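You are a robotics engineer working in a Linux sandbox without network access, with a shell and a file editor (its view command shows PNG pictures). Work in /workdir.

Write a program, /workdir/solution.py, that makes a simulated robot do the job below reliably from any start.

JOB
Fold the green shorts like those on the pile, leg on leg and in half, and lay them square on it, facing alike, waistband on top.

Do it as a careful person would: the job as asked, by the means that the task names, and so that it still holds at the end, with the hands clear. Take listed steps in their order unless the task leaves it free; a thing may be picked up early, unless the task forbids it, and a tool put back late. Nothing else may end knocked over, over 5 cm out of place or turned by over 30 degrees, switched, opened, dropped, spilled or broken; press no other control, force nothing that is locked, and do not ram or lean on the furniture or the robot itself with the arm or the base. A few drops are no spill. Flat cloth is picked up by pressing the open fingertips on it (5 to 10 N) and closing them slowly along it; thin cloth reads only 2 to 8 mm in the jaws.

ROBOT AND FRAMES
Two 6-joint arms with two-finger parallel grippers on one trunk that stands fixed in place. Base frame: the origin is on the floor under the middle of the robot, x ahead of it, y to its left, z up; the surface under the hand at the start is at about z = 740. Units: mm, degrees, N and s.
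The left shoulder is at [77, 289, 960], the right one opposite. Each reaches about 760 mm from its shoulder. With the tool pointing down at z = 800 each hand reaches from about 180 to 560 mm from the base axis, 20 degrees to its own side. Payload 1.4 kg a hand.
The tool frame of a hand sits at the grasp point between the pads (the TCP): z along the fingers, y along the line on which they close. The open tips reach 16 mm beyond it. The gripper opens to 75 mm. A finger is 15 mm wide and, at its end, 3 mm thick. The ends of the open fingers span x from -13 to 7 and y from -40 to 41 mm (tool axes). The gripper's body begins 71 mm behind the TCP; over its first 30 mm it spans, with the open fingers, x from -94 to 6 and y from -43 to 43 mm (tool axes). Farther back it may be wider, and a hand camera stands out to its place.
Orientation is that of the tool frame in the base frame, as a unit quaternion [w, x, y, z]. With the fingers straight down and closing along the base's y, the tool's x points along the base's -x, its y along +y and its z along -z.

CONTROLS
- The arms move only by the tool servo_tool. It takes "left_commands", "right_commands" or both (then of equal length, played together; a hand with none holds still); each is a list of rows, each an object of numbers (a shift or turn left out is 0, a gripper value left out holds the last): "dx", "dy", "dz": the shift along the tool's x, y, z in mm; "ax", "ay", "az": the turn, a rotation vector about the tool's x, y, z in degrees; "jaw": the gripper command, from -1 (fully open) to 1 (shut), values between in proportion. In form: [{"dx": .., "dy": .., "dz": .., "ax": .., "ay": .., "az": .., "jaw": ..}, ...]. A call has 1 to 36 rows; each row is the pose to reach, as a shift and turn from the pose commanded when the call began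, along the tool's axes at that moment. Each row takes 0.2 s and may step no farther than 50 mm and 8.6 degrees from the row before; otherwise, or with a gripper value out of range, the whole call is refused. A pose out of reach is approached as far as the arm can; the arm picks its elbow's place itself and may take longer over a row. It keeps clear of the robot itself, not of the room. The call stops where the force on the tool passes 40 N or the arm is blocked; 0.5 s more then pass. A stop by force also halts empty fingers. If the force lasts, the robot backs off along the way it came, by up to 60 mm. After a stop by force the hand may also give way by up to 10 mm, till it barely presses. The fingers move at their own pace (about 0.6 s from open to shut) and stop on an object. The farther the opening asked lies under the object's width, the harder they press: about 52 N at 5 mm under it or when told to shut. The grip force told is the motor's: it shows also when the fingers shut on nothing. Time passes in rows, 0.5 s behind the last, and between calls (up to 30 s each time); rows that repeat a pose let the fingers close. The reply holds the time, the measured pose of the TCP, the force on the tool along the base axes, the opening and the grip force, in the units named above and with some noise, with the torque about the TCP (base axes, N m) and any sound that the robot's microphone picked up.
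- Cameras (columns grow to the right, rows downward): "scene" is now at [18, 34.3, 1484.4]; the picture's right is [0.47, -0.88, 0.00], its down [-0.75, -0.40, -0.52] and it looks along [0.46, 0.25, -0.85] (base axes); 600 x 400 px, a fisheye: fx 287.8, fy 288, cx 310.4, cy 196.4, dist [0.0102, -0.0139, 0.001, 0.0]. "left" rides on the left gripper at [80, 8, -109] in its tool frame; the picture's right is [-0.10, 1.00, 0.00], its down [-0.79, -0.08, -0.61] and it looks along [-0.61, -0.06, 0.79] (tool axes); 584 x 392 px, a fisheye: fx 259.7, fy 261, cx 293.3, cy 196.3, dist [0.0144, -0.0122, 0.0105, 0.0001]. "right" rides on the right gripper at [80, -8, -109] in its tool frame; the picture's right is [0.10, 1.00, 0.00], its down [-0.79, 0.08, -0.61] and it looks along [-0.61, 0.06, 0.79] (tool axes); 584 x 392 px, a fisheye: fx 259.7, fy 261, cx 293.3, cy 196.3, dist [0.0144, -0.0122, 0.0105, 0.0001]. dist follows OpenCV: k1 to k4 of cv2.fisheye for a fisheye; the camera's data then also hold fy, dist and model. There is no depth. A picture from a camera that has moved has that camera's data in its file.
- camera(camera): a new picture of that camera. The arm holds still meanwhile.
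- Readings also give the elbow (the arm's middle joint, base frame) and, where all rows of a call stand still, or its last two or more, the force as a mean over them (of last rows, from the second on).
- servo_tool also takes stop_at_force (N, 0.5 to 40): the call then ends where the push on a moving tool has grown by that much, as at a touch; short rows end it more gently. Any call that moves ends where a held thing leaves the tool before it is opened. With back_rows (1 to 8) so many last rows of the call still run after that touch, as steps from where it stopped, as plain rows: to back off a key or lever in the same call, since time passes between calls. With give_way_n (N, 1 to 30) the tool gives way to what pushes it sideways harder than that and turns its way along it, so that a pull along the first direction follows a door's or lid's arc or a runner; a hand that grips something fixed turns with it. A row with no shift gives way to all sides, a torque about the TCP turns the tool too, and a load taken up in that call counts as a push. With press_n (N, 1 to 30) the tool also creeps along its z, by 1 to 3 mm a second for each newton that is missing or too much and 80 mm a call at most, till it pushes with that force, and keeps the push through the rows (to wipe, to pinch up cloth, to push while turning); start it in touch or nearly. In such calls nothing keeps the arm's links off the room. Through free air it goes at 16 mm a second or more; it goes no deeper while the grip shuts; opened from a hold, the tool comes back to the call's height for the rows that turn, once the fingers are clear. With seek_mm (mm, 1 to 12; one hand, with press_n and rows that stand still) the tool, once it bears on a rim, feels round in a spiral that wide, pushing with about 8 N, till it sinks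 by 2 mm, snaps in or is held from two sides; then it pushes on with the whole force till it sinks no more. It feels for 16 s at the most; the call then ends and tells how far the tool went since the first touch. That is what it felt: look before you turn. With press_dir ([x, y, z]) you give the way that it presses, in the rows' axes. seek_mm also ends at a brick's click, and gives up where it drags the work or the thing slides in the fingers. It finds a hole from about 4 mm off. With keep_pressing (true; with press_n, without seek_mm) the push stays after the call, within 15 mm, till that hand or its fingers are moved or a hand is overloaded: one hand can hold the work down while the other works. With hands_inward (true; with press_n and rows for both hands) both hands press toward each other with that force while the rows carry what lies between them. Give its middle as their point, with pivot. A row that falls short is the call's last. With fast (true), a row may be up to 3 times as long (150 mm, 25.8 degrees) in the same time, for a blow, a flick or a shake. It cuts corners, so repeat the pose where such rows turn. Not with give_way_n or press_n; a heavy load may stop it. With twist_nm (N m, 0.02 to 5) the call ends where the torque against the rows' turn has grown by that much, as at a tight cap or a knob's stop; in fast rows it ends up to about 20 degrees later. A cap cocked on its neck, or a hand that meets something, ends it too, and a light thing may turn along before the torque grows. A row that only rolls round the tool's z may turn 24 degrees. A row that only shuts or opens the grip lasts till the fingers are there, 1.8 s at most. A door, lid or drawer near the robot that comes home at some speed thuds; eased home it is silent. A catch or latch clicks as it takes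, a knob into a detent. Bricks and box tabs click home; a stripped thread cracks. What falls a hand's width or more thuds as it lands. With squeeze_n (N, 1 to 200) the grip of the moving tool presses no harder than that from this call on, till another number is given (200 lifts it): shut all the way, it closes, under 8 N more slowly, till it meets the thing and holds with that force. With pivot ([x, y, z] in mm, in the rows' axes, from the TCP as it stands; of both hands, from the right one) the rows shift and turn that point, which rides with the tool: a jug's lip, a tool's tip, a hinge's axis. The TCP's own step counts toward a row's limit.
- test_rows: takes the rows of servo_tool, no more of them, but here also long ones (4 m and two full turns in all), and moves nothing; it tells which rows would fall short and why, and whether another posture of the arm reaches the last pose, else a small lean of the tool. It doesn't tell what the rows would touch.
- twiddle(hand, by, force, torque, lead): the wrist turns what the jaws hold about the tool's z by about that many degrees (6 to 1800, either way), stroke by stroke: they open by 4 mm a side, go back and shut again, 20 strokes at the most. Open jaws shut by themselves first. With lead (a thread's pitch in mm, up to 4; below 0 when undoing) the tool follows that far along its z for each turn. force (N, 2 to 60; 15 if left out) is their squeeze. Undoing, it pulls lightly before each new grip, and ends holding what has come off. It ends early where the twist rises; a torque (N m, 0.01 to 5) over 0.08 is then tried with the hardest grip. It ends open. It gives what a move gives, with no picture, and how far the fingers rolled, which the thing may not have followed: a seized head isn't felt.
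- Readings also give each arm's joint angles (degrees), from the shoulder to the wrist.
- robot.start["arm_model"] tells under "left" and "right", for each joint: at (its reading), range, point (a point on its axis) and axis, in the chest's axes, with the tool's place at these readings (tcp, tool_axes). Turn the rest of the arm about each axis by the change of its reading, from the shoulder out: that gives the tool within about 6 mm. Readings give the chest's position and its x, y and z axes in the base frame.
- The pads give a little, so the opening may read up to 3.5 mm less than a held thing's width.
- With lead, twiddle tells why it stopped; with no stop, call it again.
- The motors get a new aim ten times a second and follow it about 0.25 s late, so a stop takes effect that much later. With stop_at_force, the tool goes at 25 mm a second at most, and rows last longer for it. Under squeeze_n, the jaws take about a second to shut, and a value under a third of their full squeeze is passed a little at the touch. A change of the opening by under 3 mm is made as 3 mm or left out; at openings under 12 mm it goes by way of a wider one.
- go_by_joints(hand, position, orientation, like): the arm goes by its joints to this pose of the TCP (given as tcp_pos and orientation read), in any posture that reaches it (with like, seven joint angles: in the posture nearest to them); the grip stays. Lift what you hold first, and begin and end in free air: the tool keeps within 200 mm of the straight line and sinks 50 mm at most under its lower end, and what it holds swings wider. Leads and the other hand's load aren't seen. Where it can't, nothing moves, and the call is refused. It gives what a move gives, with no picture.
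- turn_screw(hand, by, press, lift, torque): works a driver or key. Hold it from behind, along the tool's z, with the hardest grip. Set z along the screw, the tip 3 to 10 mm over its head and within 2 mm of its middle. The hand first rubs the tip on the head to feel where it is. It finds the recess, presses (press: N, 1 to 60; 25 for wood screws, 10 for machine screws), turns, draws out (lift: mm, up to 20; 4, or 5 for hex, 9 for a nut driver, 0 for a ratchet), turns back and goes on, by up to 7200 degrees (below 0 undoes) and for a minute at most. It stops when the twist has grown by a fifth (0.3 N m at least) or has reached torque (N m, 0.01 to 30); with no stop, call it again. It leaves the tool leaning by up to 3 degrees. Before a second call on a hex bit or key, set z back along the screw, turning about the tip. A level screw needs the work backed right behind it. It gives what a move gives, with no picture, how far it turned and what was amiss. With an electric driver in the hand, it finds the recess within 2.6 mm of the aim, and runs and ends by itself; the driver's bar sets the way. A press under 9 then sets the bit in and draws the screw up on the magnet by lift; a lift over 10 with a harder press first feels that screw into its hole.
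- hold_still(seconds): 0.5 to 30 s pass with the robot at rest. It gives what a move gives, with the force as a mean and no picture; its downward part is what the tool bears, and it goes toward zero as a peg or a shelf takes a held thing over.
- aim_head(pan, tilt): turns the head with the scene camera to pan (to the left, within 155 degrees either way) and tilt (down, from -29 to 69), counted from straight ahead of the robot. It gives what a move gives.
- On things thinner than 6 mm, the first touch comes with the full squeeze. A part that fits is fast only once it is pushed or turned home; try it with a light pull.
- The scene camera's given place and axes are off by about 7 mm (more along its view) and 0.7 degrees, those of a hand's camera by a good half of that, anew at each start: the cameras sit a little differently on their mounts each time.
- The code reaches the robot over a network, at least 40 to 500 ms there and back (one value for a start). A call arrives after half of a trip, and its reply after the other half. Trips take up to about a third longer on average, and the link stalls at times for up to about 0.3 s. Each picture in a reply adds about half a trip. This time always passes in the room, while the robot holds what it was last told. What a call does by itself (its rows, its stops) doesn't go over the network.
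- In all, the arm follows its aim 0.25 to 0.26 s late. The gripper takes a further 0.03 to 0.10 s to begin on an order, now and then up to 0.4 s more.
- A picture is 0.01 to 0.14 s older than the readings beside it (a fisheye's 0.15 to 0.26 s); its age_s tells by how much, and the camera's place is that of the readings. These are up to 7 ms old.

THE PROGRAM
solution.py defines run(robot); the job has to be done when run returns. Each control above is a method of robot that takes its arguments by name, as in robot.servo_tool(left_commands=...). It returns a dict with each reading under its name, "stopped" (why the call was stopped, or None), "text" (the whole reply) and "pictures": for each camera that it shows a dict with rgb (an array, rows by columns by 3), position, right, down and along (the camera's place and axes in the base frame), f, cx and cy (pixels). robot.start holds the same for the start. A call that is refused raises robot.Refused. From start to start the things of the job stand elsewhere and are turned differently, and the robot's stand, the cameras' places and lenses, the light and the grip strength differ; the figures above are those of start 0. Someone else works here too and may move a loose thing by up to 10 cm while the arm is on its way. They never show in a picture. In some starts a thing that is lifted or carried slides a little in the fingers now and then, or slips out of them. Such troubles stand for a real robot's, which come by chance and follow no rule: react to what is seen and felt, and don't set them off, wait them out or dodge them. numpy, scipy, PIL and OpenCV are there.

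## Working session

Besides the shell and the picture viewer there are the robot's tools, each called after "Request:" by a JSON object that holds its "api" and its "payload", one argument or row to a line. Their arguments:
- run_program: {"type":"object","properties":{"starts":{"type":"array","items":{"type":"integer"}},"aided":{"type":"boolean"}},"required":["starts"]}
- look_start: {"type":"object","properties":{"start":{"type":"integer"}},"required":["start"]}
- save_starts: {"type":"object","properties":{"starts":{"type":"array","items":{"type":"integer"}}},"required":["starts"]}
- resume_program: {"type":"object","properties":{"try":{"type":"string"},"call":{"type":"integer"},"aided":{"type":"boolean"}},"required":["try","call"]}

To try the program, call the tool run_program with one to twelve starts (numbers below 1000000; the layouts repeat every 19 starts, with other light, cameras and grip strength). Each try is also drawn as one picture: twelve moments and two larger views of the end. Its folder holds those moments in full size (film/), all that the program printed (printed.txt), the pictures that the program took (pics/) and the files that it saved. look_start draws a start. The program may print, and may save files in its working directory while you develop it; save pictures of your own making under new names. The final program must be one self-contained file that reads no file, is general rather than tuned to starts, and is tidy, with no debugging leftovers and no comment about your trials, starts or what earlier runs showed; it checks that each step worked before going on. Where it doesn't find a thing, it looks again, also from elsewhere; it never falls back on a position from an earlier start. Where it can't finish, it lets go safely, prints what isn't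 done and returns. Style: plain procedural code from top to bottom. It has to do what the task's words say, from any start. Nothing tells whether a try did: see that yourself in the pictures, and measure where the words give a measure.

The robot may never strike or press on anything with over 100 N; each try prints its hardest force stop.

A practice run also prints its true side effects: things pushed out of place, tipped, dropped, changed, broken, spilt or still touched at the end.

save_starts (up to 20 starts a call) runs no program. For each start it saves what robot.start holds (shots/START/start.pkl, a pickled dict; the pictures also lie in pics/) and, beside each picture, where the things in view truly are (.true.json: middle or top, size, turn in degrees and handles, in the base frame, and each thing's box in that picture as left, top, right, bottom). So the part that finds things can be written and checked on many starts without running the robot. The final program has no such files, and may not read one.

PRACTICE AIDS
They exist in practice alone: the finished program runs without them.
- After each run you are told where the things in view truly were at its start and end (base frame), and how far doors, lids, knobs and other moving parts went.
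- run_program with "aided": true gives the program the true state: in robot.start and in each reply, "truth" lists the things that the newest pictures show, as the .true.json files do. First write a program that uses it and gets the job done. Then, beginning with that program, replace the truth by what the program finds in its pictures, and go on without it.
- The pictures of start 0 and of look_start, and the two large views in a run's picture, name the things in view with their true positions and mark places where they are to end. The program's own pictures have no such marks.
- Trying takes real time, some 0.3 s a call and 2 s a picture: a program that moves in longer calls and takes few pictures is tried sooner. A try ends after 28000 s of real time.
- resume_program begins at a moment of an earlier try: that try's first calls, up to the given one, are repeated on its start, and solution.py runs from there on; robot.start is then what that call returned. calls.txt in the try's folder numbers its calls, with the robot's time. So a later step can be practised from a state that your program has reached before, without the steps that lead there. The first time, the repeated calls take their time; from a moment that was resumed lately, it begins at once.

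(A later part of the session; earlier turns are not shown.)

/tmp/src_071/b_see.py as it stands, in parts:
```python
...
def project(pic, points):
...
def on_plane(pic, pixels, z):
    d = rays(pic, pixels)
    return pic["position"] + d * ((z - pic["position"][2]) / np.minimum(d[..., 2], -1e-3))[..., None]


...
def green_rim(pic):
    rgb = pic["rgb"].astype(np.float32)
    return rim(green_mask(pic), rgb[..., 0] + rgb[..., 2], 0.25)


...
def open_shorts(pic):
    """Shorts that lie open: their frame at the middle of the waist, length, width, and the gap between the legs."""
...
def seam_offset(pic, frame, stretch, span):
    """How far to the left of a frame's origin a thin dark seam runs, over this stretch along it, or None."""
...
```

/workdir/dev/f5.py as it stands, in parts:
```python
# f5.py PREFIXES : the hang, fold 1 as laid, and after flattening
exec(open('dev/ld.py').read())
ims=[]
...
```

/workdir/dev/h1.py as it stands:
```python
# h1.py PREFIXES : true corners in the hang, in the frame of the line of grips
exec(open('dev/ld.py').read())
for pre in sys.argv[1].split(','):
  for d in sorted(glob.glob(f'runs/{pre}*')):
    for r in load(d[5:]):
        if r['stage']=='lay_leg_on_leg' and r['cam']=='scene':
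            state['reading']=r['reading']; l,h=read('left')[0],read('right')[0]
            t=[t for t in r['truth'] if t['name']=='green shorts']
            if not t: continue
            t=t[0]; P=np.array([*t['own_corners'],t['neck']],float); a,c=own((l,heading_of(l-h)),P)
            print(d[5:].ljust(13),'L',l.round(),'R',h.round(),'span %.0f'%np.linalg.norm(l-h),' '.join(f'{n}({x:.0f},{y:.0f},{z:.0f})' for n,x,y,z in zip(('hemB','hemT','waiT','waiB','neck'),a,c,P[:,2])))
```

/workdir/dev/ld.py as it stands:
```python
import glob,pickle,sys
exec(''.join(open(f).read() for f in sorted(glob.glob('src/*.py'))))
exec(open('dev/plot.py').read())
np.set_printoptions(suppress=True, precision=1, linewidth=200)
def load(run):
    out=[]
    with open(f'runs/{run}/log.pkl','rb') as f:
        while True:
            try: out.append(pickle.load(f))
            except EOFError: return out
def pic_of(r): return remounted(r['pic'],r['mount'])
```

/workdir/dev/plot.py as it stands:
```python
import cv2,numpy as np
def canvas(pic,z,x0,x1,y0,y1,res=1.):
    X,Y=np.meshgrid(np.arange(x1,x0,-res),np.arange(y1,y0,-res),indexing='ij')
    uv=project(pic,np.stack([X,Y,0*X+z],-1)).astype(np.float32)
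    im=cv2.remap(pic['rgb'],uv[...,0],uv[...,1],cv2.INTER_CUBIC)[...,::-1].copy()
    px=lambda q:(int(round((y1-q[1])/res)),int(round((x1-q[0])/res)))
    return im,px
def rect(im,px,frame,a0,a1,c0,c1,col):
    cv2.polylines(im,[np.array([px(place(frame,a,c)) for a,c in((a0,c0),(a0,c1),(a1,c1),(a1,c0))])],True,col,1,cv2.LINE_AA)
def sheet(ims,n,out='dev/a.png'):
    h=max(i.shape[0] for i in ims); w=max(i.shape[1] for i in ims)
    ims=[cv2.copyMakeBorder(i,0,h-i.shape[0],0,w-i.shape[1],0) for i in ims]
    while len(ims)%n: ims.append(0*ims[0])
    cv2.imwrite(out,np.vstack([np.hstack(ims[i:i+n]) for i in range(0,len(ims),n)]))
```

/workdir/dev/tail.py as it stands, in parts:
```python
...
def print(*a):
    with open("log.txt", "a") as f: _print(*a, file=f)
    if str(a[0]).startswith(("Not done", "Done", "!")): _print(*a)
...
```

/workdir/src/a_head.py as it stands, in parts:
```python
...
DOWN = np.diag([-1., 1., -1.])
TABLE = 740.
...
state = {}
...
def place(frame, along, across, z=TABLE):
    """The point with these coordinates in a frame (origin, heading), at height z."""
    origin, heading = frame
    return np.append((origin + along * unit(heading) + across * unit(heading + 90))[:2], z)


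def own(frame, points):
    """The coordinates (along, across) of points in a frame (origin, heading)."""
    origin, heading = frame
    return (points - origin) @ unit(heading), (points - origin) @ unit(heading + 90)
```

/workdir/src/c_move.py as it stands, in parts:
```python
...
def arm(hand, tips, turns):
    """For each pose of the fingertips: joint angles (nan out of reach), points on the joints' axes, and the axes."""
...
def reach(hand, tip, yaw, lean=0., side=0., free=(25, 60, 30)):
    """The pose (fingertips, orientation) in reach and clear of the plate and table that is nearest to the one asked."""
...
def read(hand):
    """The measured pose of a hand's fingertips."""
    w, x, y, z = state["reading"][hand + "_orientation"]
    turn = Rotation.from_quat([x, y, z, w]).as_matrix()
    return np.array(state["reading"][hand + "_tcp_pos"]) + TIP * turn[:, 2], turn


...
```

Request:
{"api": "run_program", "payload": {
  "starts": [13,51,2,40],
  "aided": true
}}

```text
start 13: the program ran to its end; ended at 114 s after 64 calls; force stops 0; side effects: none; picture: runs/083_start13/film.png
truly, at the start (base frame, mm): green shorts middle [456.0, 137.0, 743.0], its own corners (two of the hem, then the upper outer ends) [[204.0, 443.0, 746.0], [233.0, -190.0, 746.0], [706.0, -50.0, 747.0], [688.0, 342.0, 751.0]], the middle of its top edge [698.0, 148.0, 742.0], 100% lying open
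truly, at the end (base frame, mm): green shorts middle [461.0, 182.0, 745.0], its own corners (two of the hem, then the upper outer ends) [[232.0, 15.0, 741.0], [250.0, -14.0, 752.0], [708.0, 143.0, 753.0], [683.0, 143.0, 742.0]], the middle of its top edge [684.0, 322.0, 743.0], 52% lying open; folded beige shorts middle [364.0, -491.0, 764.0], turned -112.0 degrees; folded blue shorts middle [370.0, -477.0, 748.0], turned -115.0 degrees
Not done: end of experiment

start 51: the program ran to its end; ended at 130 s after 66 calls; force stops 0; side effects: none; picture: runs/083_start51/film.png
truly, at the start (base frame, mm): green shorts middle [456.0, 137.0, 743.0], its own corners (two of the hem, then the upper outer ends) [[204.0, 443.0, 746.0], [233.0, -191.0, 746.0], [706.0, -50.0, 747.0], [688.0, 342.0, 751.0]], the middle of its top edge [698.0, 148.0, 742.0], 100% lying open
truly, at the end (base frame, mm): green shorts middle [465.0, 199.0, 745.0], its own corners (two of the hem, then the upper outer ends) [[226.0, 34.0, 742.0], [238.0, 19.0, 742.0], [703.0, 139.0, 764.0], [692.0, 145.0, 745.0]], the middle of its top edge [702.0, 329.0, 747.0], 52% lying open; folded beige shorts middle [364.0, -492.0, 764.0], turned -112.0 degrees; folded blue shorts middle [370.0, -477.0, 748.0], turned -115.0 degrees
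Not done: end of experiment

start 2: the program ran to its end; ended at 162 s after 90 calls; force stops 0; side effects: none; picture: runs/083_start2/film.png
truly, at the start (base frame, mm): green shorts middle [458.0, 16.0, 743.0], its own corners (two of the hem, then the upper outer ends) [[170.0, 288.0, 746.0], [277.0, -337.0, 746.0], [729.0, -139.0, 747.0], [663.0, 248.0, 751.0]], the middle of its top edge [697.0, 56.0, 742.0], 100% lying open
truly, at the end (base frame, mm): green shorts middle [457.0, 196.0, 745.0], its own corners (two of the hem, then the upper outer ends) [[226.0, 34.0, 741.0], [237.0, 6.0, 749.0], [700.0, 143.0, 755.0], [682.0, 156.0, 742.0]], the middle of its top edge [686.0, 336.0, 747.0], 53% lying open; folded beige shorts middle [407.0, -653.0, 764.0], turned -92.0 degrees; folded blue shorts middle [399.0, -652.0, 748.0], turned -95.0 degrees
Not done: end of experiment

start 40: the program ran to its end; ended at 135 s after 66 calls; force stops 0; side effects: none; picture: runs/083_start40/film.png
truly, at the start (base frame, mm): green shorts middle [458.0, 16.0, 743.0], its own corners (two of the hem, then the upper outer ends) [[170.0, 288.0, 746.0], [277.0, -337.0, 746.0], [729.0, -139.0, 747.0], [663.0, 248.0, 751.0]], the middle of its top edge [697.0, 56.0, 742.0], 100% lying open
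truly, at the end (base frame, mm): green shorts middle [462.0, 178.0, 746.0], its own corners (two of the hem, then the upper outer ends) [[235.0, 2.0, 741.0], [245.0, -12.0, 763.0], [704.0, 135.0, 758.0], [692.0, 148.0, 743.0]], the middle of its top edge [685.0, 327.0, 748.0], 52% lying open; folded beige shorts middle [407.0, -653.0, 764.0], turned -92.0 degrees; folded blue shorts middle [399.0, -652.0, 748.0], turned -95.0 degrees
Not done: end of experiment
```

```bash
cd /workdir; python3 dev/h1.py 083; grep -H "TEXT" runs/083*/log.txt | cut -c1-200; python3 dev/f5.py 083
```

```text
083_start13   L [596. -10. 972.] R [ 267. -118. 1026.] span 351 hemB(-411,70,785) hemT(-438,12,790) waiT(38,-36,808) waiB(20,21,786) neck(56,8,972)
083_start2    L [599.  -7. 962.] R [ 273. -116. 1028.] span 351 hemB(-397,63,779) hemT(-412,36,777) waiT(22,-20,782) waiB(12,22,779) neck(57,5,964)
083_start40   L [602.  -8. 959.] R [ 272. -116. 1025.] span 354 hemB(-437,62,786) hemT(-463,-11,794) waiT(20,-42,776) waiB(14,31,778) neck(59,0,958)
083_start51   L [600. -10. 988.] R [ 278. -114. 1025.] span 341 hemB(-410,56,784) hemT(-418,18,783) waiT(43,-31,812) waiB(35,16,807) neck(64,9,994)
083_start13 V {'crimp': (-170, 36)}
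     W 304 L 480 h 7.0 (-478,-273) (-463,-306) (16,-191) (-9,-189) (2,-8) diag [548. 552.] top 765.0
     W 317 L 472 h 3.5 (-467,-288) (-451,-318) (16,-190) (-9,-188) (3,-9) diag [546. 549.] top 764.0
083_start2 V {'crimp': (-170, 36), 'pull': [(-330, 22, 30), (-230, 5, 30)]}
     W 306 L 479 h 6.0 (-476,-276) (-468,-308) (12,-195) (-6,-181) (2,-1) diag [551. 561.] top 767.0
     W 319 L 472 h 1.5 (-466,-291) (-455,-319) (11,-194) (-7,-181) (2,-1) diag [550. 557.] top 760.0
083_start40 V {'crimp': (-200, 40), 'slack': 6}
     W 299 L 480 h 7.0 (-482,-283) (-473,-298) (6,-195) (-5,-180) (-2,-1) diag [556. 556.] top 769.0
     W 310 L 475 h 4.0 (-473,-296) (-464,-310) (4,-196) (-7,-182) (-2,-3) diag [555. 555.] top 766.0
083_start51 V {'crimp': (-200, 40), 'slack': 6, 'pull': [(-330, 22, 30), (-230, 5, 30)]}
     W 298 L 480 h 4.5 (-481,-281) (-470,-298) (11,-192) (-1,-184) (4,0) diag [560. 560.] top 765.0
     W 316 L 471 h -0.5 (-468,-301) (-455,-316) (8,-191) (-3,-186) (6,-1) diag [560. 558.] top 765.0
```

View /workdir/dev/a.png

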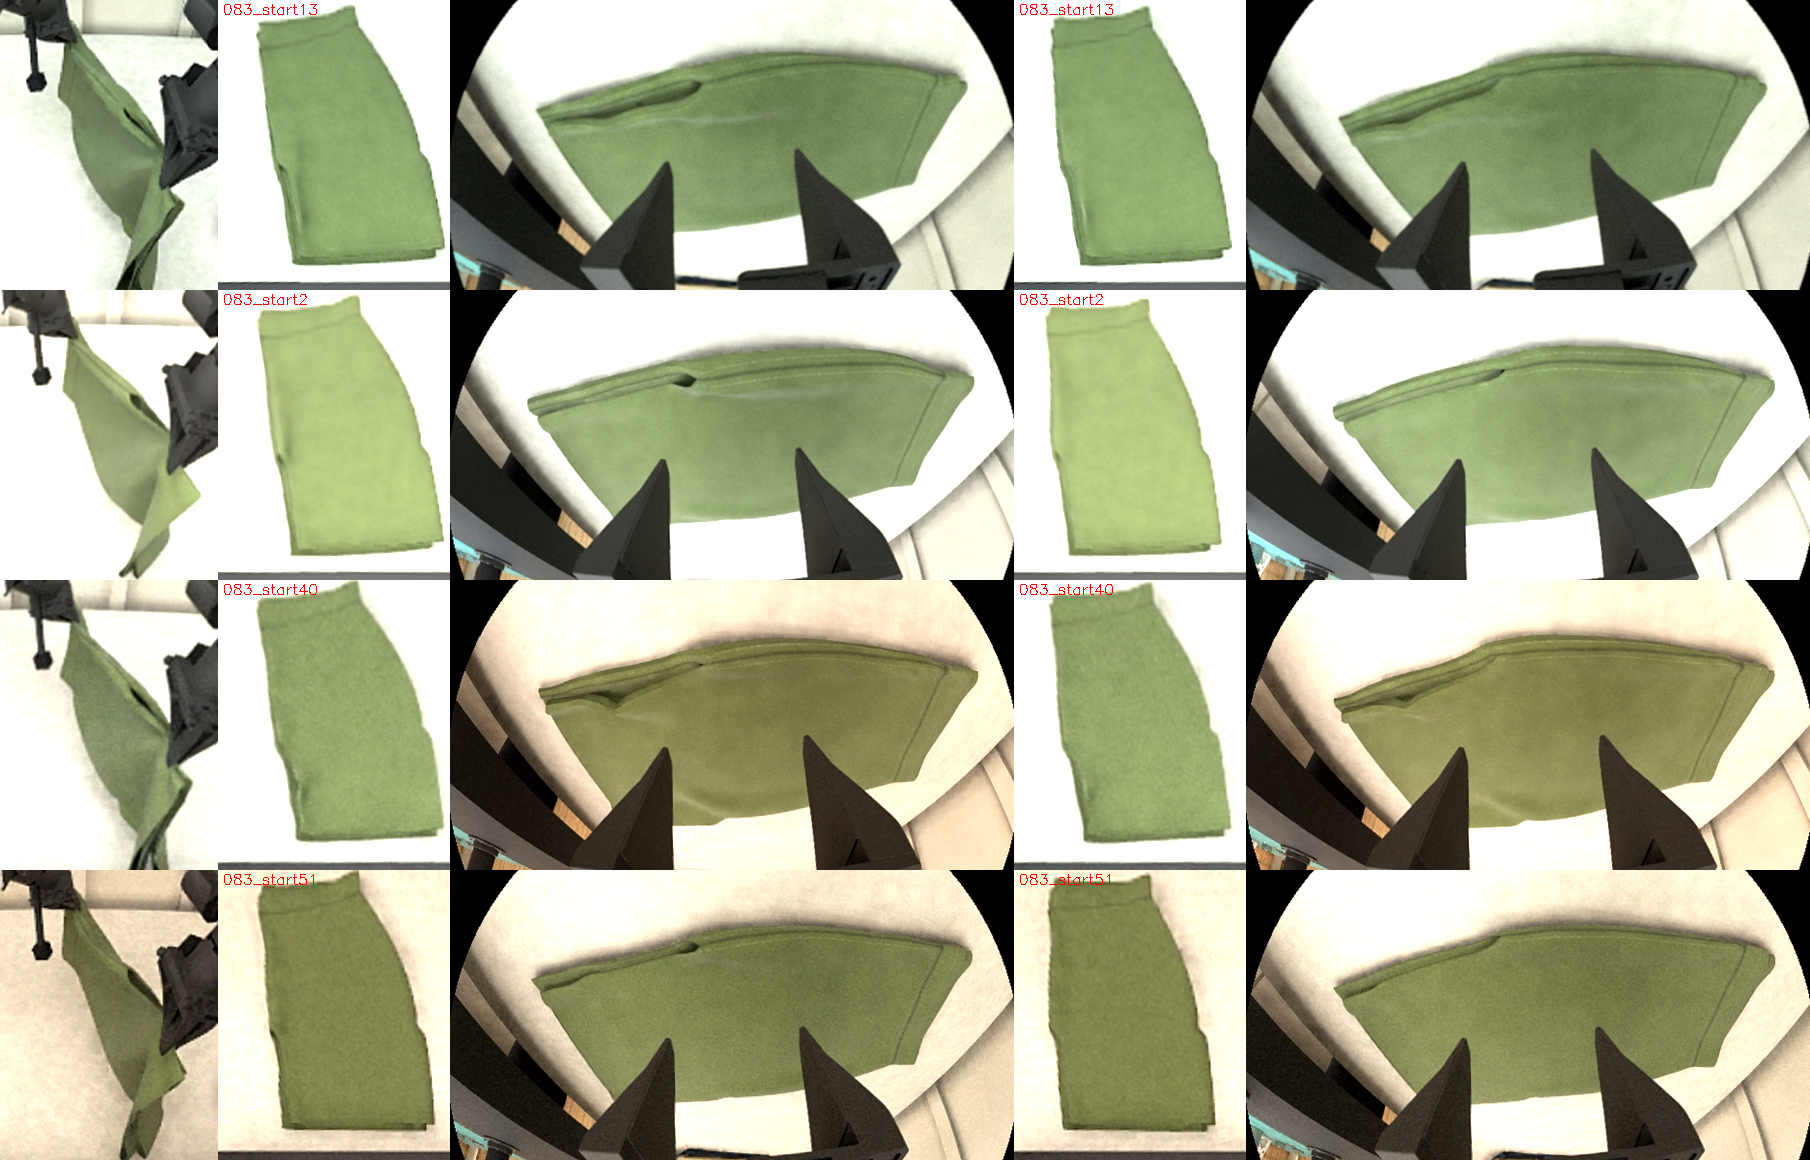

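```bash
cd /workdir; sed -n '/===== take_hems/,/lay_leg/p' runs/052_start8/log.txt | grep -v "TRUTH fol"| cut -c1-200 | tail -22; grep -v TRUTH runs/053_start8/log.txt | cut -c1-160 | head -20; python3 - <<'E'
exec(open('dev/ld.py').read())
ims=[]
for run,idx in (('053_start8',None),('054_start8',None),('082_start32',(9,10,11)),('082_start21',(10,11))):
    L=load(run)
    for i,r in enumerate(L):
        if r['cam']=='right' and (idx is None or i in idx):
            im=cv2.resize(r['pic']['rgb'][:300,67:517,::-1],(380,253),interpolation=cv2.INTER_AREA); im=np.clip((im-15.)*1.6,0,255).astype(np.uint8)
            cv2.putText(im,f"{run} #{i} c{r['n']} w{r['reading']['right_width']}",(4,14),0,0.5,(0,0,255),1); ims.append(im)
sheet(ims[:15],5)
E
```

```text
  95 servo t=195.4 [15s] R [ 305 -633  799] [-76  -1  27] F=[0 2 0] M=-0.13 w=4.4 g=42  
  96 look#25 scene
        TRUTH green shorts {'centre': [398, -510, 784], 'top_z': 816, 'own_corners': [[504, -526, 779], [548, -616, 776], [505, -558, 796], [562, -489, 780]], 'neck': [478, -377, 815]}
      bundle_in {'frame': [[508.2, -346.4, 0.0], 15.4], 'length': 256.3}
      plan from [[304.8, -633.4, 0.0], 15.4, [324.4, -624.3, 0.0], 9.5] dist 0 end [[304.5, -633.5, 0.0], 15.3]
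  97 servo t=197.5 [15s] R [ 303 -634  799] [-76   0  15] F=[0 4 1] M=-0.19 w=4.4 g=42  
  98 servo t=198.7 [10s] R [ 296 -638  796] [-77   0  13] F=[-1  1  0] M=-0.04 w=35.6 g=0  
  99 servo t=200.3 [11s] R [ 276 -642  874] [-77  -1  13] F=[0 1 0] M=-0.07 w=35.6 g=0  
 100 servo t=202.3 [2s] R [  94 -594  999] [-75   0   0] F=[ 0 -2  0] M=-0.04 w=74.4 g=0  
 101 look#26 scene
        TRUTH green shorts {'centre': [393, -513, 782], 'top_z': 816, 'own_corners': [[499, -531, 779], [541, -622, 776], [500, -563, 795], [558, -495, 780]], 'neck': [476, -382, 816]}
      bundle_in {'frame': [[502.0, -349.4, 0.0], 15.4], 'length': 256.4}
===== flatten_bundle after call 101
 102 servo t=206.6 [4s] R [ 476 -369  849] [15  0  1] F=[-4  1  0] M=-0.01 w=15.6 g=0  
 103 servo t=214.6 [57s] R [ 331 -408  777] [15  0  1] F=[ 0  1 11] M=0.01 w=16.0 g=2  
 104 servo t=218.0 [28s] R [ 277 -421  817] [15  0  1] F=[ 0  1 -1] M=0.01 w=15.6 g=0  
 105 servo t=221.3 [6s] R [ 287 -479  845] [-74   0   0] F=[-1  0 -1] M=0.00 w=15.6 g=0  
 106 servo t=229.3 [70s] R [ 329 -641  777] [-75   0   0] F=[ 0 -1 12] M=-0.07 w=15.6 g=0  
 107 servo t=230.8 [14s] R [ 328 -636  809] [-75  -1  -1] F=[ 1 -1 -1] M=-0.01 w=15.6 g=0  
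 108 servo t=233.4 [14s] R [  90 -594  997] [-75   0   0] F=[ 1  1 -1] M=0.02 w=75.2 g=0  
 109 look#27 scene
        TRUTH green shorts {'centre': [387, -510, 781], 'top_z': 818, 'own_corners': [[498, -529, 780], [541, -621, 776], [488, -555, 798], [550, -485, 781]], 'neck': [452, -381, 818]}
  31 look#0 right
  32 look#1 scene
  33 servo t=51.4 [11s] R [345 149 790] [-5 -4 12] F=[-2 -3 -1] M=0.03 w=4.0 g=53  
  34 look#2 right
  35 look#3 scene
  36 servo t=54.1 [14s] R [272 152 776] [ -5 -12  37] F=[ 3  2 -2] M=0.09 w=3.6 g=53  
  37 look#4 right
  38 look#5 scene
  39 servo t=56.3 [10s] R [269 153 819] [-5 -5 38] F=[ 2  2 -1] M=-0.01 w=3.6 g=53  
  40 look#6 right
  41 look#7 scene
```

View /workdir/dev/a.png

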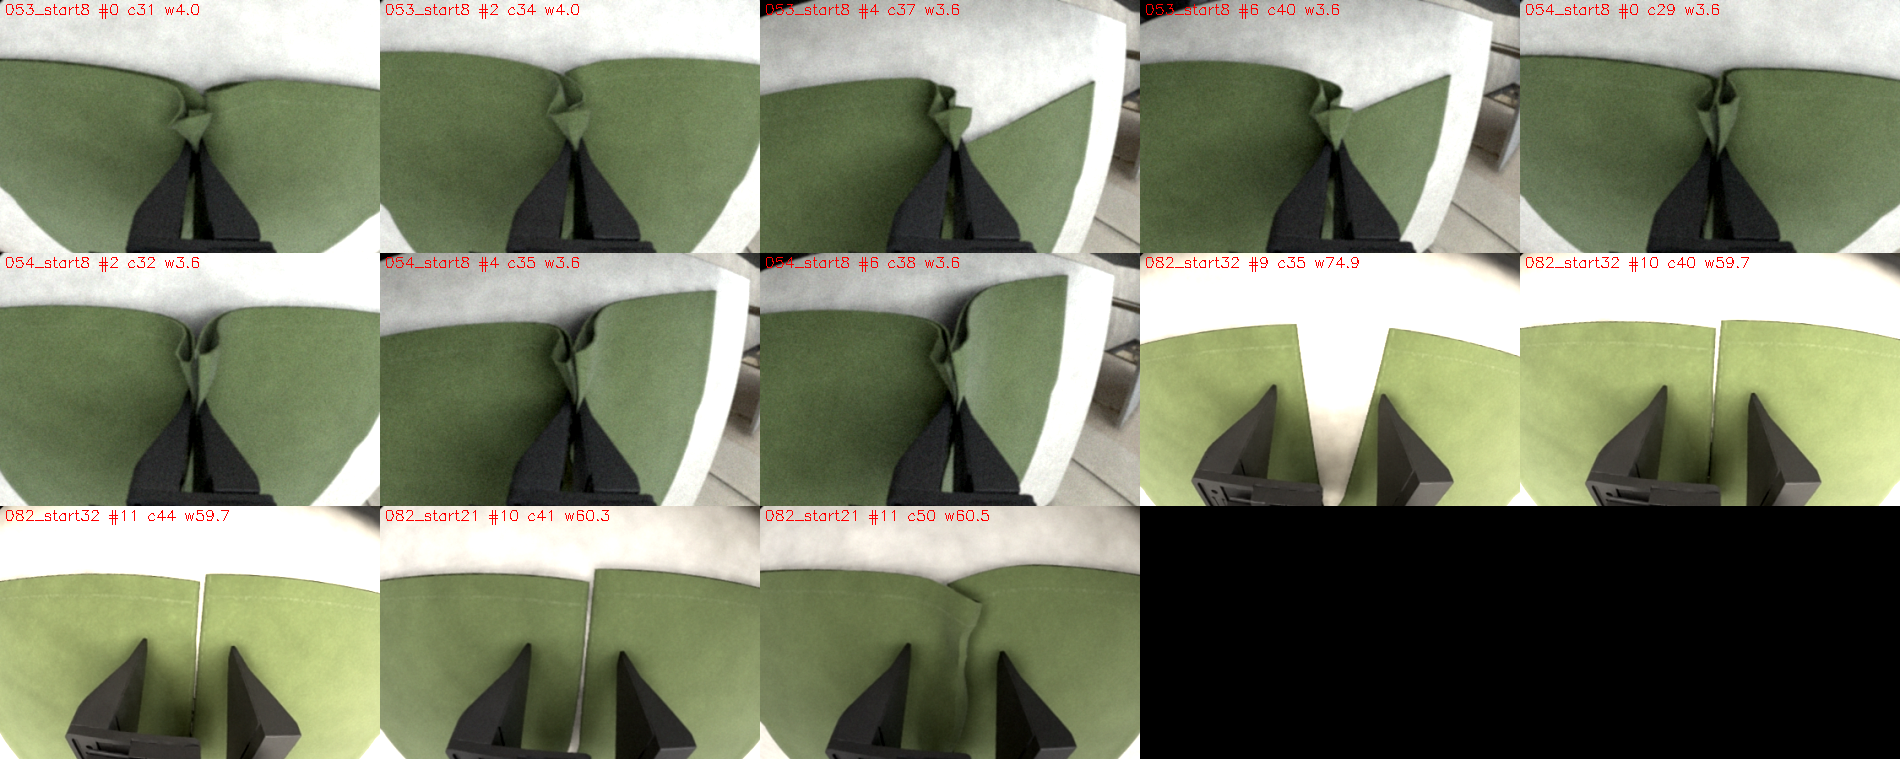

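```bash
cd /workdir; for d in runs/08[023]*; do echo $d $(sed -n '/===== crimp/,/===== take_hems/p' $d/log.txt | grep seam_offset | awk '{print $2}') '| hems' $(grep -c slit_near $d/log.txt) '| waist' $(grep centre_seam $d/log.txt | awk '{print $2}'); done; python3 - <<'E'
exec(open('dev/ld.py').read())
def hems(pic,frame):
    a,c=own(frame,on_plane(pic,green_rim(pic),TABLE+6))
    return [np.round(np.median(a[m]),0) if m.sum()>5 else None for s in (1,-1) for m in [(abs(s*c-70)<28)&(abs(a+35)<60)]]
for run,h in (('053_start8',-5),('054_start8',-5),('069_start3',0),('069_start4',0),('069_start7',0),('069_start8',0),('069_start13',2),('069_start6',0)):
    L=load(run); out=[]
    for r in L:
        if r['cam']=='right' and r['reading']['right_width']<10:
            state['reading']=r['reading']; tip,turn=read('right'); yaw=Rotation.from_matrix(turn@DOWN).as_euler('ZYX',degrees=True)[0]
            out.append((tip.round().tolist(),hems(pic_of(r),(tip,yaw))))
    print(run,out)
for y in (-77,20,130,185):
  for x in (255,230,212):
    p=reach('right',(x,y,785),2,-5,38); print(x,y,(Rotation.from_matrix(p[1]@DOWN).as_euler('ZYX',degrees=True)*[1,-1,1]).round(),arm('right',p[0],p[1][None])[0].round())
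E
```

```text
runs/080_start13 -6.0 -3.0 1.5 | hems 2 | waist -10.0
runs/080_start32 | hems 0 | waist -1.0
runs/080_start51 | hems 4 | waist -4.5
runs/080_start70 -5.5 -2.5 1.5 | hems 3 | waist -3.0
runs/082_start13 -6.5 -3.5 5.0 -3.5 | hems 2 | waist -6.5
runs/082_start2 20.0 -20.0 -20.5 20.0 | hems 3 | waist -10.0
runs/082_start21 -20.5 -19.5 -20.5 -20.5 | hems 9 | waist
runs/082_start32 20.0 -20.5 -20.0 20.0 | hems 9 | waist
runs/082_start40 -11.0 -1.5 | hems 3 | waist -8.5
runs/082_start51 -7.5 1.5 | hems 2 | waist -7.0
runs/083_start13 -7.0 -1.0 | hems 2 | waist -6.0
runs/083_start2 20.0 -20.0 -19.5 -20.0 | hems 3 | waist -9.0
runs/083_start40 -20.5 11.0 1.0 | hems 2 | waist -4.0
runs/083_start51 -6.5 -0.5 | hems 2 | waist -0.5
053_start8 [([342.0, 149.0, 751.0], [np.float64(-57.0), np.float64(-55.0)]), ([345.0, 149.0, 790.0], [np.float64(-60.0), np.float64(-55.0)]), ([272.0, 152.0, 776.0], [np.float64(14.0), np.float64(-50.0)]), ([269.0, 153.0, 819.0], [np.float64(1.0), np.float64(-59.0)])]
054_start8 [([347.0, 160.0, 750.0], [np.float64(-64.0), np.float64(-58.0)]), ([348.0, 158.0, 772.0], [np.float64(-66.0), np.float64(-57.0)]), ([273.0, 163.0, 774.0], [np.float64(-62.0), np.float64(-54.0)]), ([273.0, 165.0, 816.0], [np.float64(-41.0), np.float64(-61.0)])]
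069_start3 [([312.0, 130.0, 746.0], [np.float64(-61.0), np.float64(-59.0)]), ([260.0, 136.0, 773.0], [np.float64(-58.0), np.float64(-63.0)])]
069_start4 [([316.0, 62.0, 746.0], [np.float64(-55.0), np.float64(-65.0)]), ([260.0, 60.0, 777.0], [np.float64(-50.0), np.float64(-65.0)])]
069_start7 [([363.0, 67.0, 746.0], [np.float64(-60.0), np.float64(-59.0)]), ([258.0, 53.0, 776.0], [np.float64(-66.0), np.float64(-61.0)])]
069_start8 [([342.0, 159.0, 750.0], [np.float64(-57.0), np.float64(-55.0)]), ([261.0, 161.0, 774.0], [np.float64(-59.0), np.float64(-52.0)])]
069_start13 [([267.0, 135.0, 747.0], [np.float64(-62.0), np.float64(-50.0)]), ([257.0, 134.0, 774.0], [np.float64(-60.0), np.float64(-46.0)])]
069_start6 [([272.0, 51.0, 745.0], [np.float64(-66.0), np.float64(-50.0)]), ([258.0, 51.0, 777.0], [np.float64(-65.0), np.float64(-52.0)])]
255 -77 [  2. -12.  38.] [[ 23.  28. 130.  18. 130. -26.]]
230 -77 [  4. -22.  38.] [[ 23.  33. 126.  28. 133. -24.]]
212 -77 [  4. -30.  38.] [[ 24.  37. 125.  33. 135. -24.]]
255 20 [  2. -12.  38.] [[ 38.  33. 121.  10. 127. -45.]]
230 20 [  4. -22.  38.] [[ 38.  37. 117.  18. 133. -44.]]
212 20 [  4. -30.  38.] [[ 39.  40. 116.  22. 137. -45.]]
255 130 [  2. -12.  38.] [[ 50.  44. 102.  11. 123. -59.]]
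230 130 [  4. -22.  38.] [[ 50.  47.  98.  18. 130. -60.]]
212 130 [  4. -30.  38.] [[ 50.  50.  97.  20. 135. -62.]]
255 185 [  2. -12.  38.] [[ 54.  51.  88.  15. 121. -64.]]
230 185 [  4. -22.  38.] [[ 54.  55.  84.  21. 129. -65.]]
212 185 [  4. -30.  38.] [[ 55.  57.  83.  23. 134. -68.]]
```

```bash
cd /workdir; python3 - <<'E'
exec(open('dev/ld.py').read())
ims=[]
for d in sorted(glob.glob('runs/08[023]*')):
    L=load(d[5:]); out=[]
    for r in L:
        if r['cam']=='left' and r['stage']=='crimp_seam':
            state['reading']=r['reading']; tip,turn=read('left'); h=[t for t in [open_shorts(pic_of(L[1]))]][0]['frame'][1]
            pic=pic_of(r); fr=(place((tip,h),0,0,TABLE+4),h)
            s=seam_offset(pic,fr,(-55,-14),50); out.append(s)
            if d[5:] in('082_start2','082_start21','082_start32','083_start2','083_start40','083_start51'):
                im=np.clip((pic['rgb'][:,:,::-1]-15.)*1.6,0,255).astype(np.uint8)
                if s is not None:
                    for a in (0,-20,-40): cv2.circle(im,tuple(project(pic,place(fr,a,s,TABLE+4)).round().astype(int)),4,(0,0,255),1)
                ims.append(cv2.resize(im[:260,130:460],(270,213)))
    print(d[5:],out)
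sheet(ims,7)
E
```

```text
080_start13 [np.float64(-4.5), np.float64(-6.0), np.float64(-2.0), np.float64(1.5)]
080_start32 []
080_start51 []
080_start70 [np.float64(-8.0), np.float64(-5.0), np.float64(-2.0), np.float64(1.0)]
082_start13 [np.float64(-5.0), np.float64(-6.5), np.float64(-4.0), np.float64(5.0), np.float64(-3.0)]
082_start2 [np.float64(-4.5), np.float64(-11.0), np.float64(-30.0), np.float64(-12.5), np.float64(10.5)]
082_start21 [np.float64(-4.5), np.float64(-13.0), np.float64(11.5), np.float64(31.5), np.float64(46.0)]
082_start32 [np.float64(-4.0), np.float64(-10.5), np.float64(-29.0), np.float64(-10.5), np.float64(11.5)]
082_start40 [np.float64(-3.0), np.float64(-11.0), np.float64(-1.5)]
082_start51 [np.float64(-0.5), np.float64(-7.5), np.float64(1.5)]
083_start13 [np.float64(-1.5), np.float64(-6.5), np.float64(-1.0)]
083_start2 [np.float64(-6.0), np.float64(-13.0), np.float64(-31.0), np.float64(-13.0), np.float64(7.5)]
083_start40 [np.float64(-3.5), np.float64(-11.5), np.float64(10.5), np.float64(1.5)]
083_start51 [np.float64(-1.0), np.float64(-6.0), np.float64(0.0)]
```

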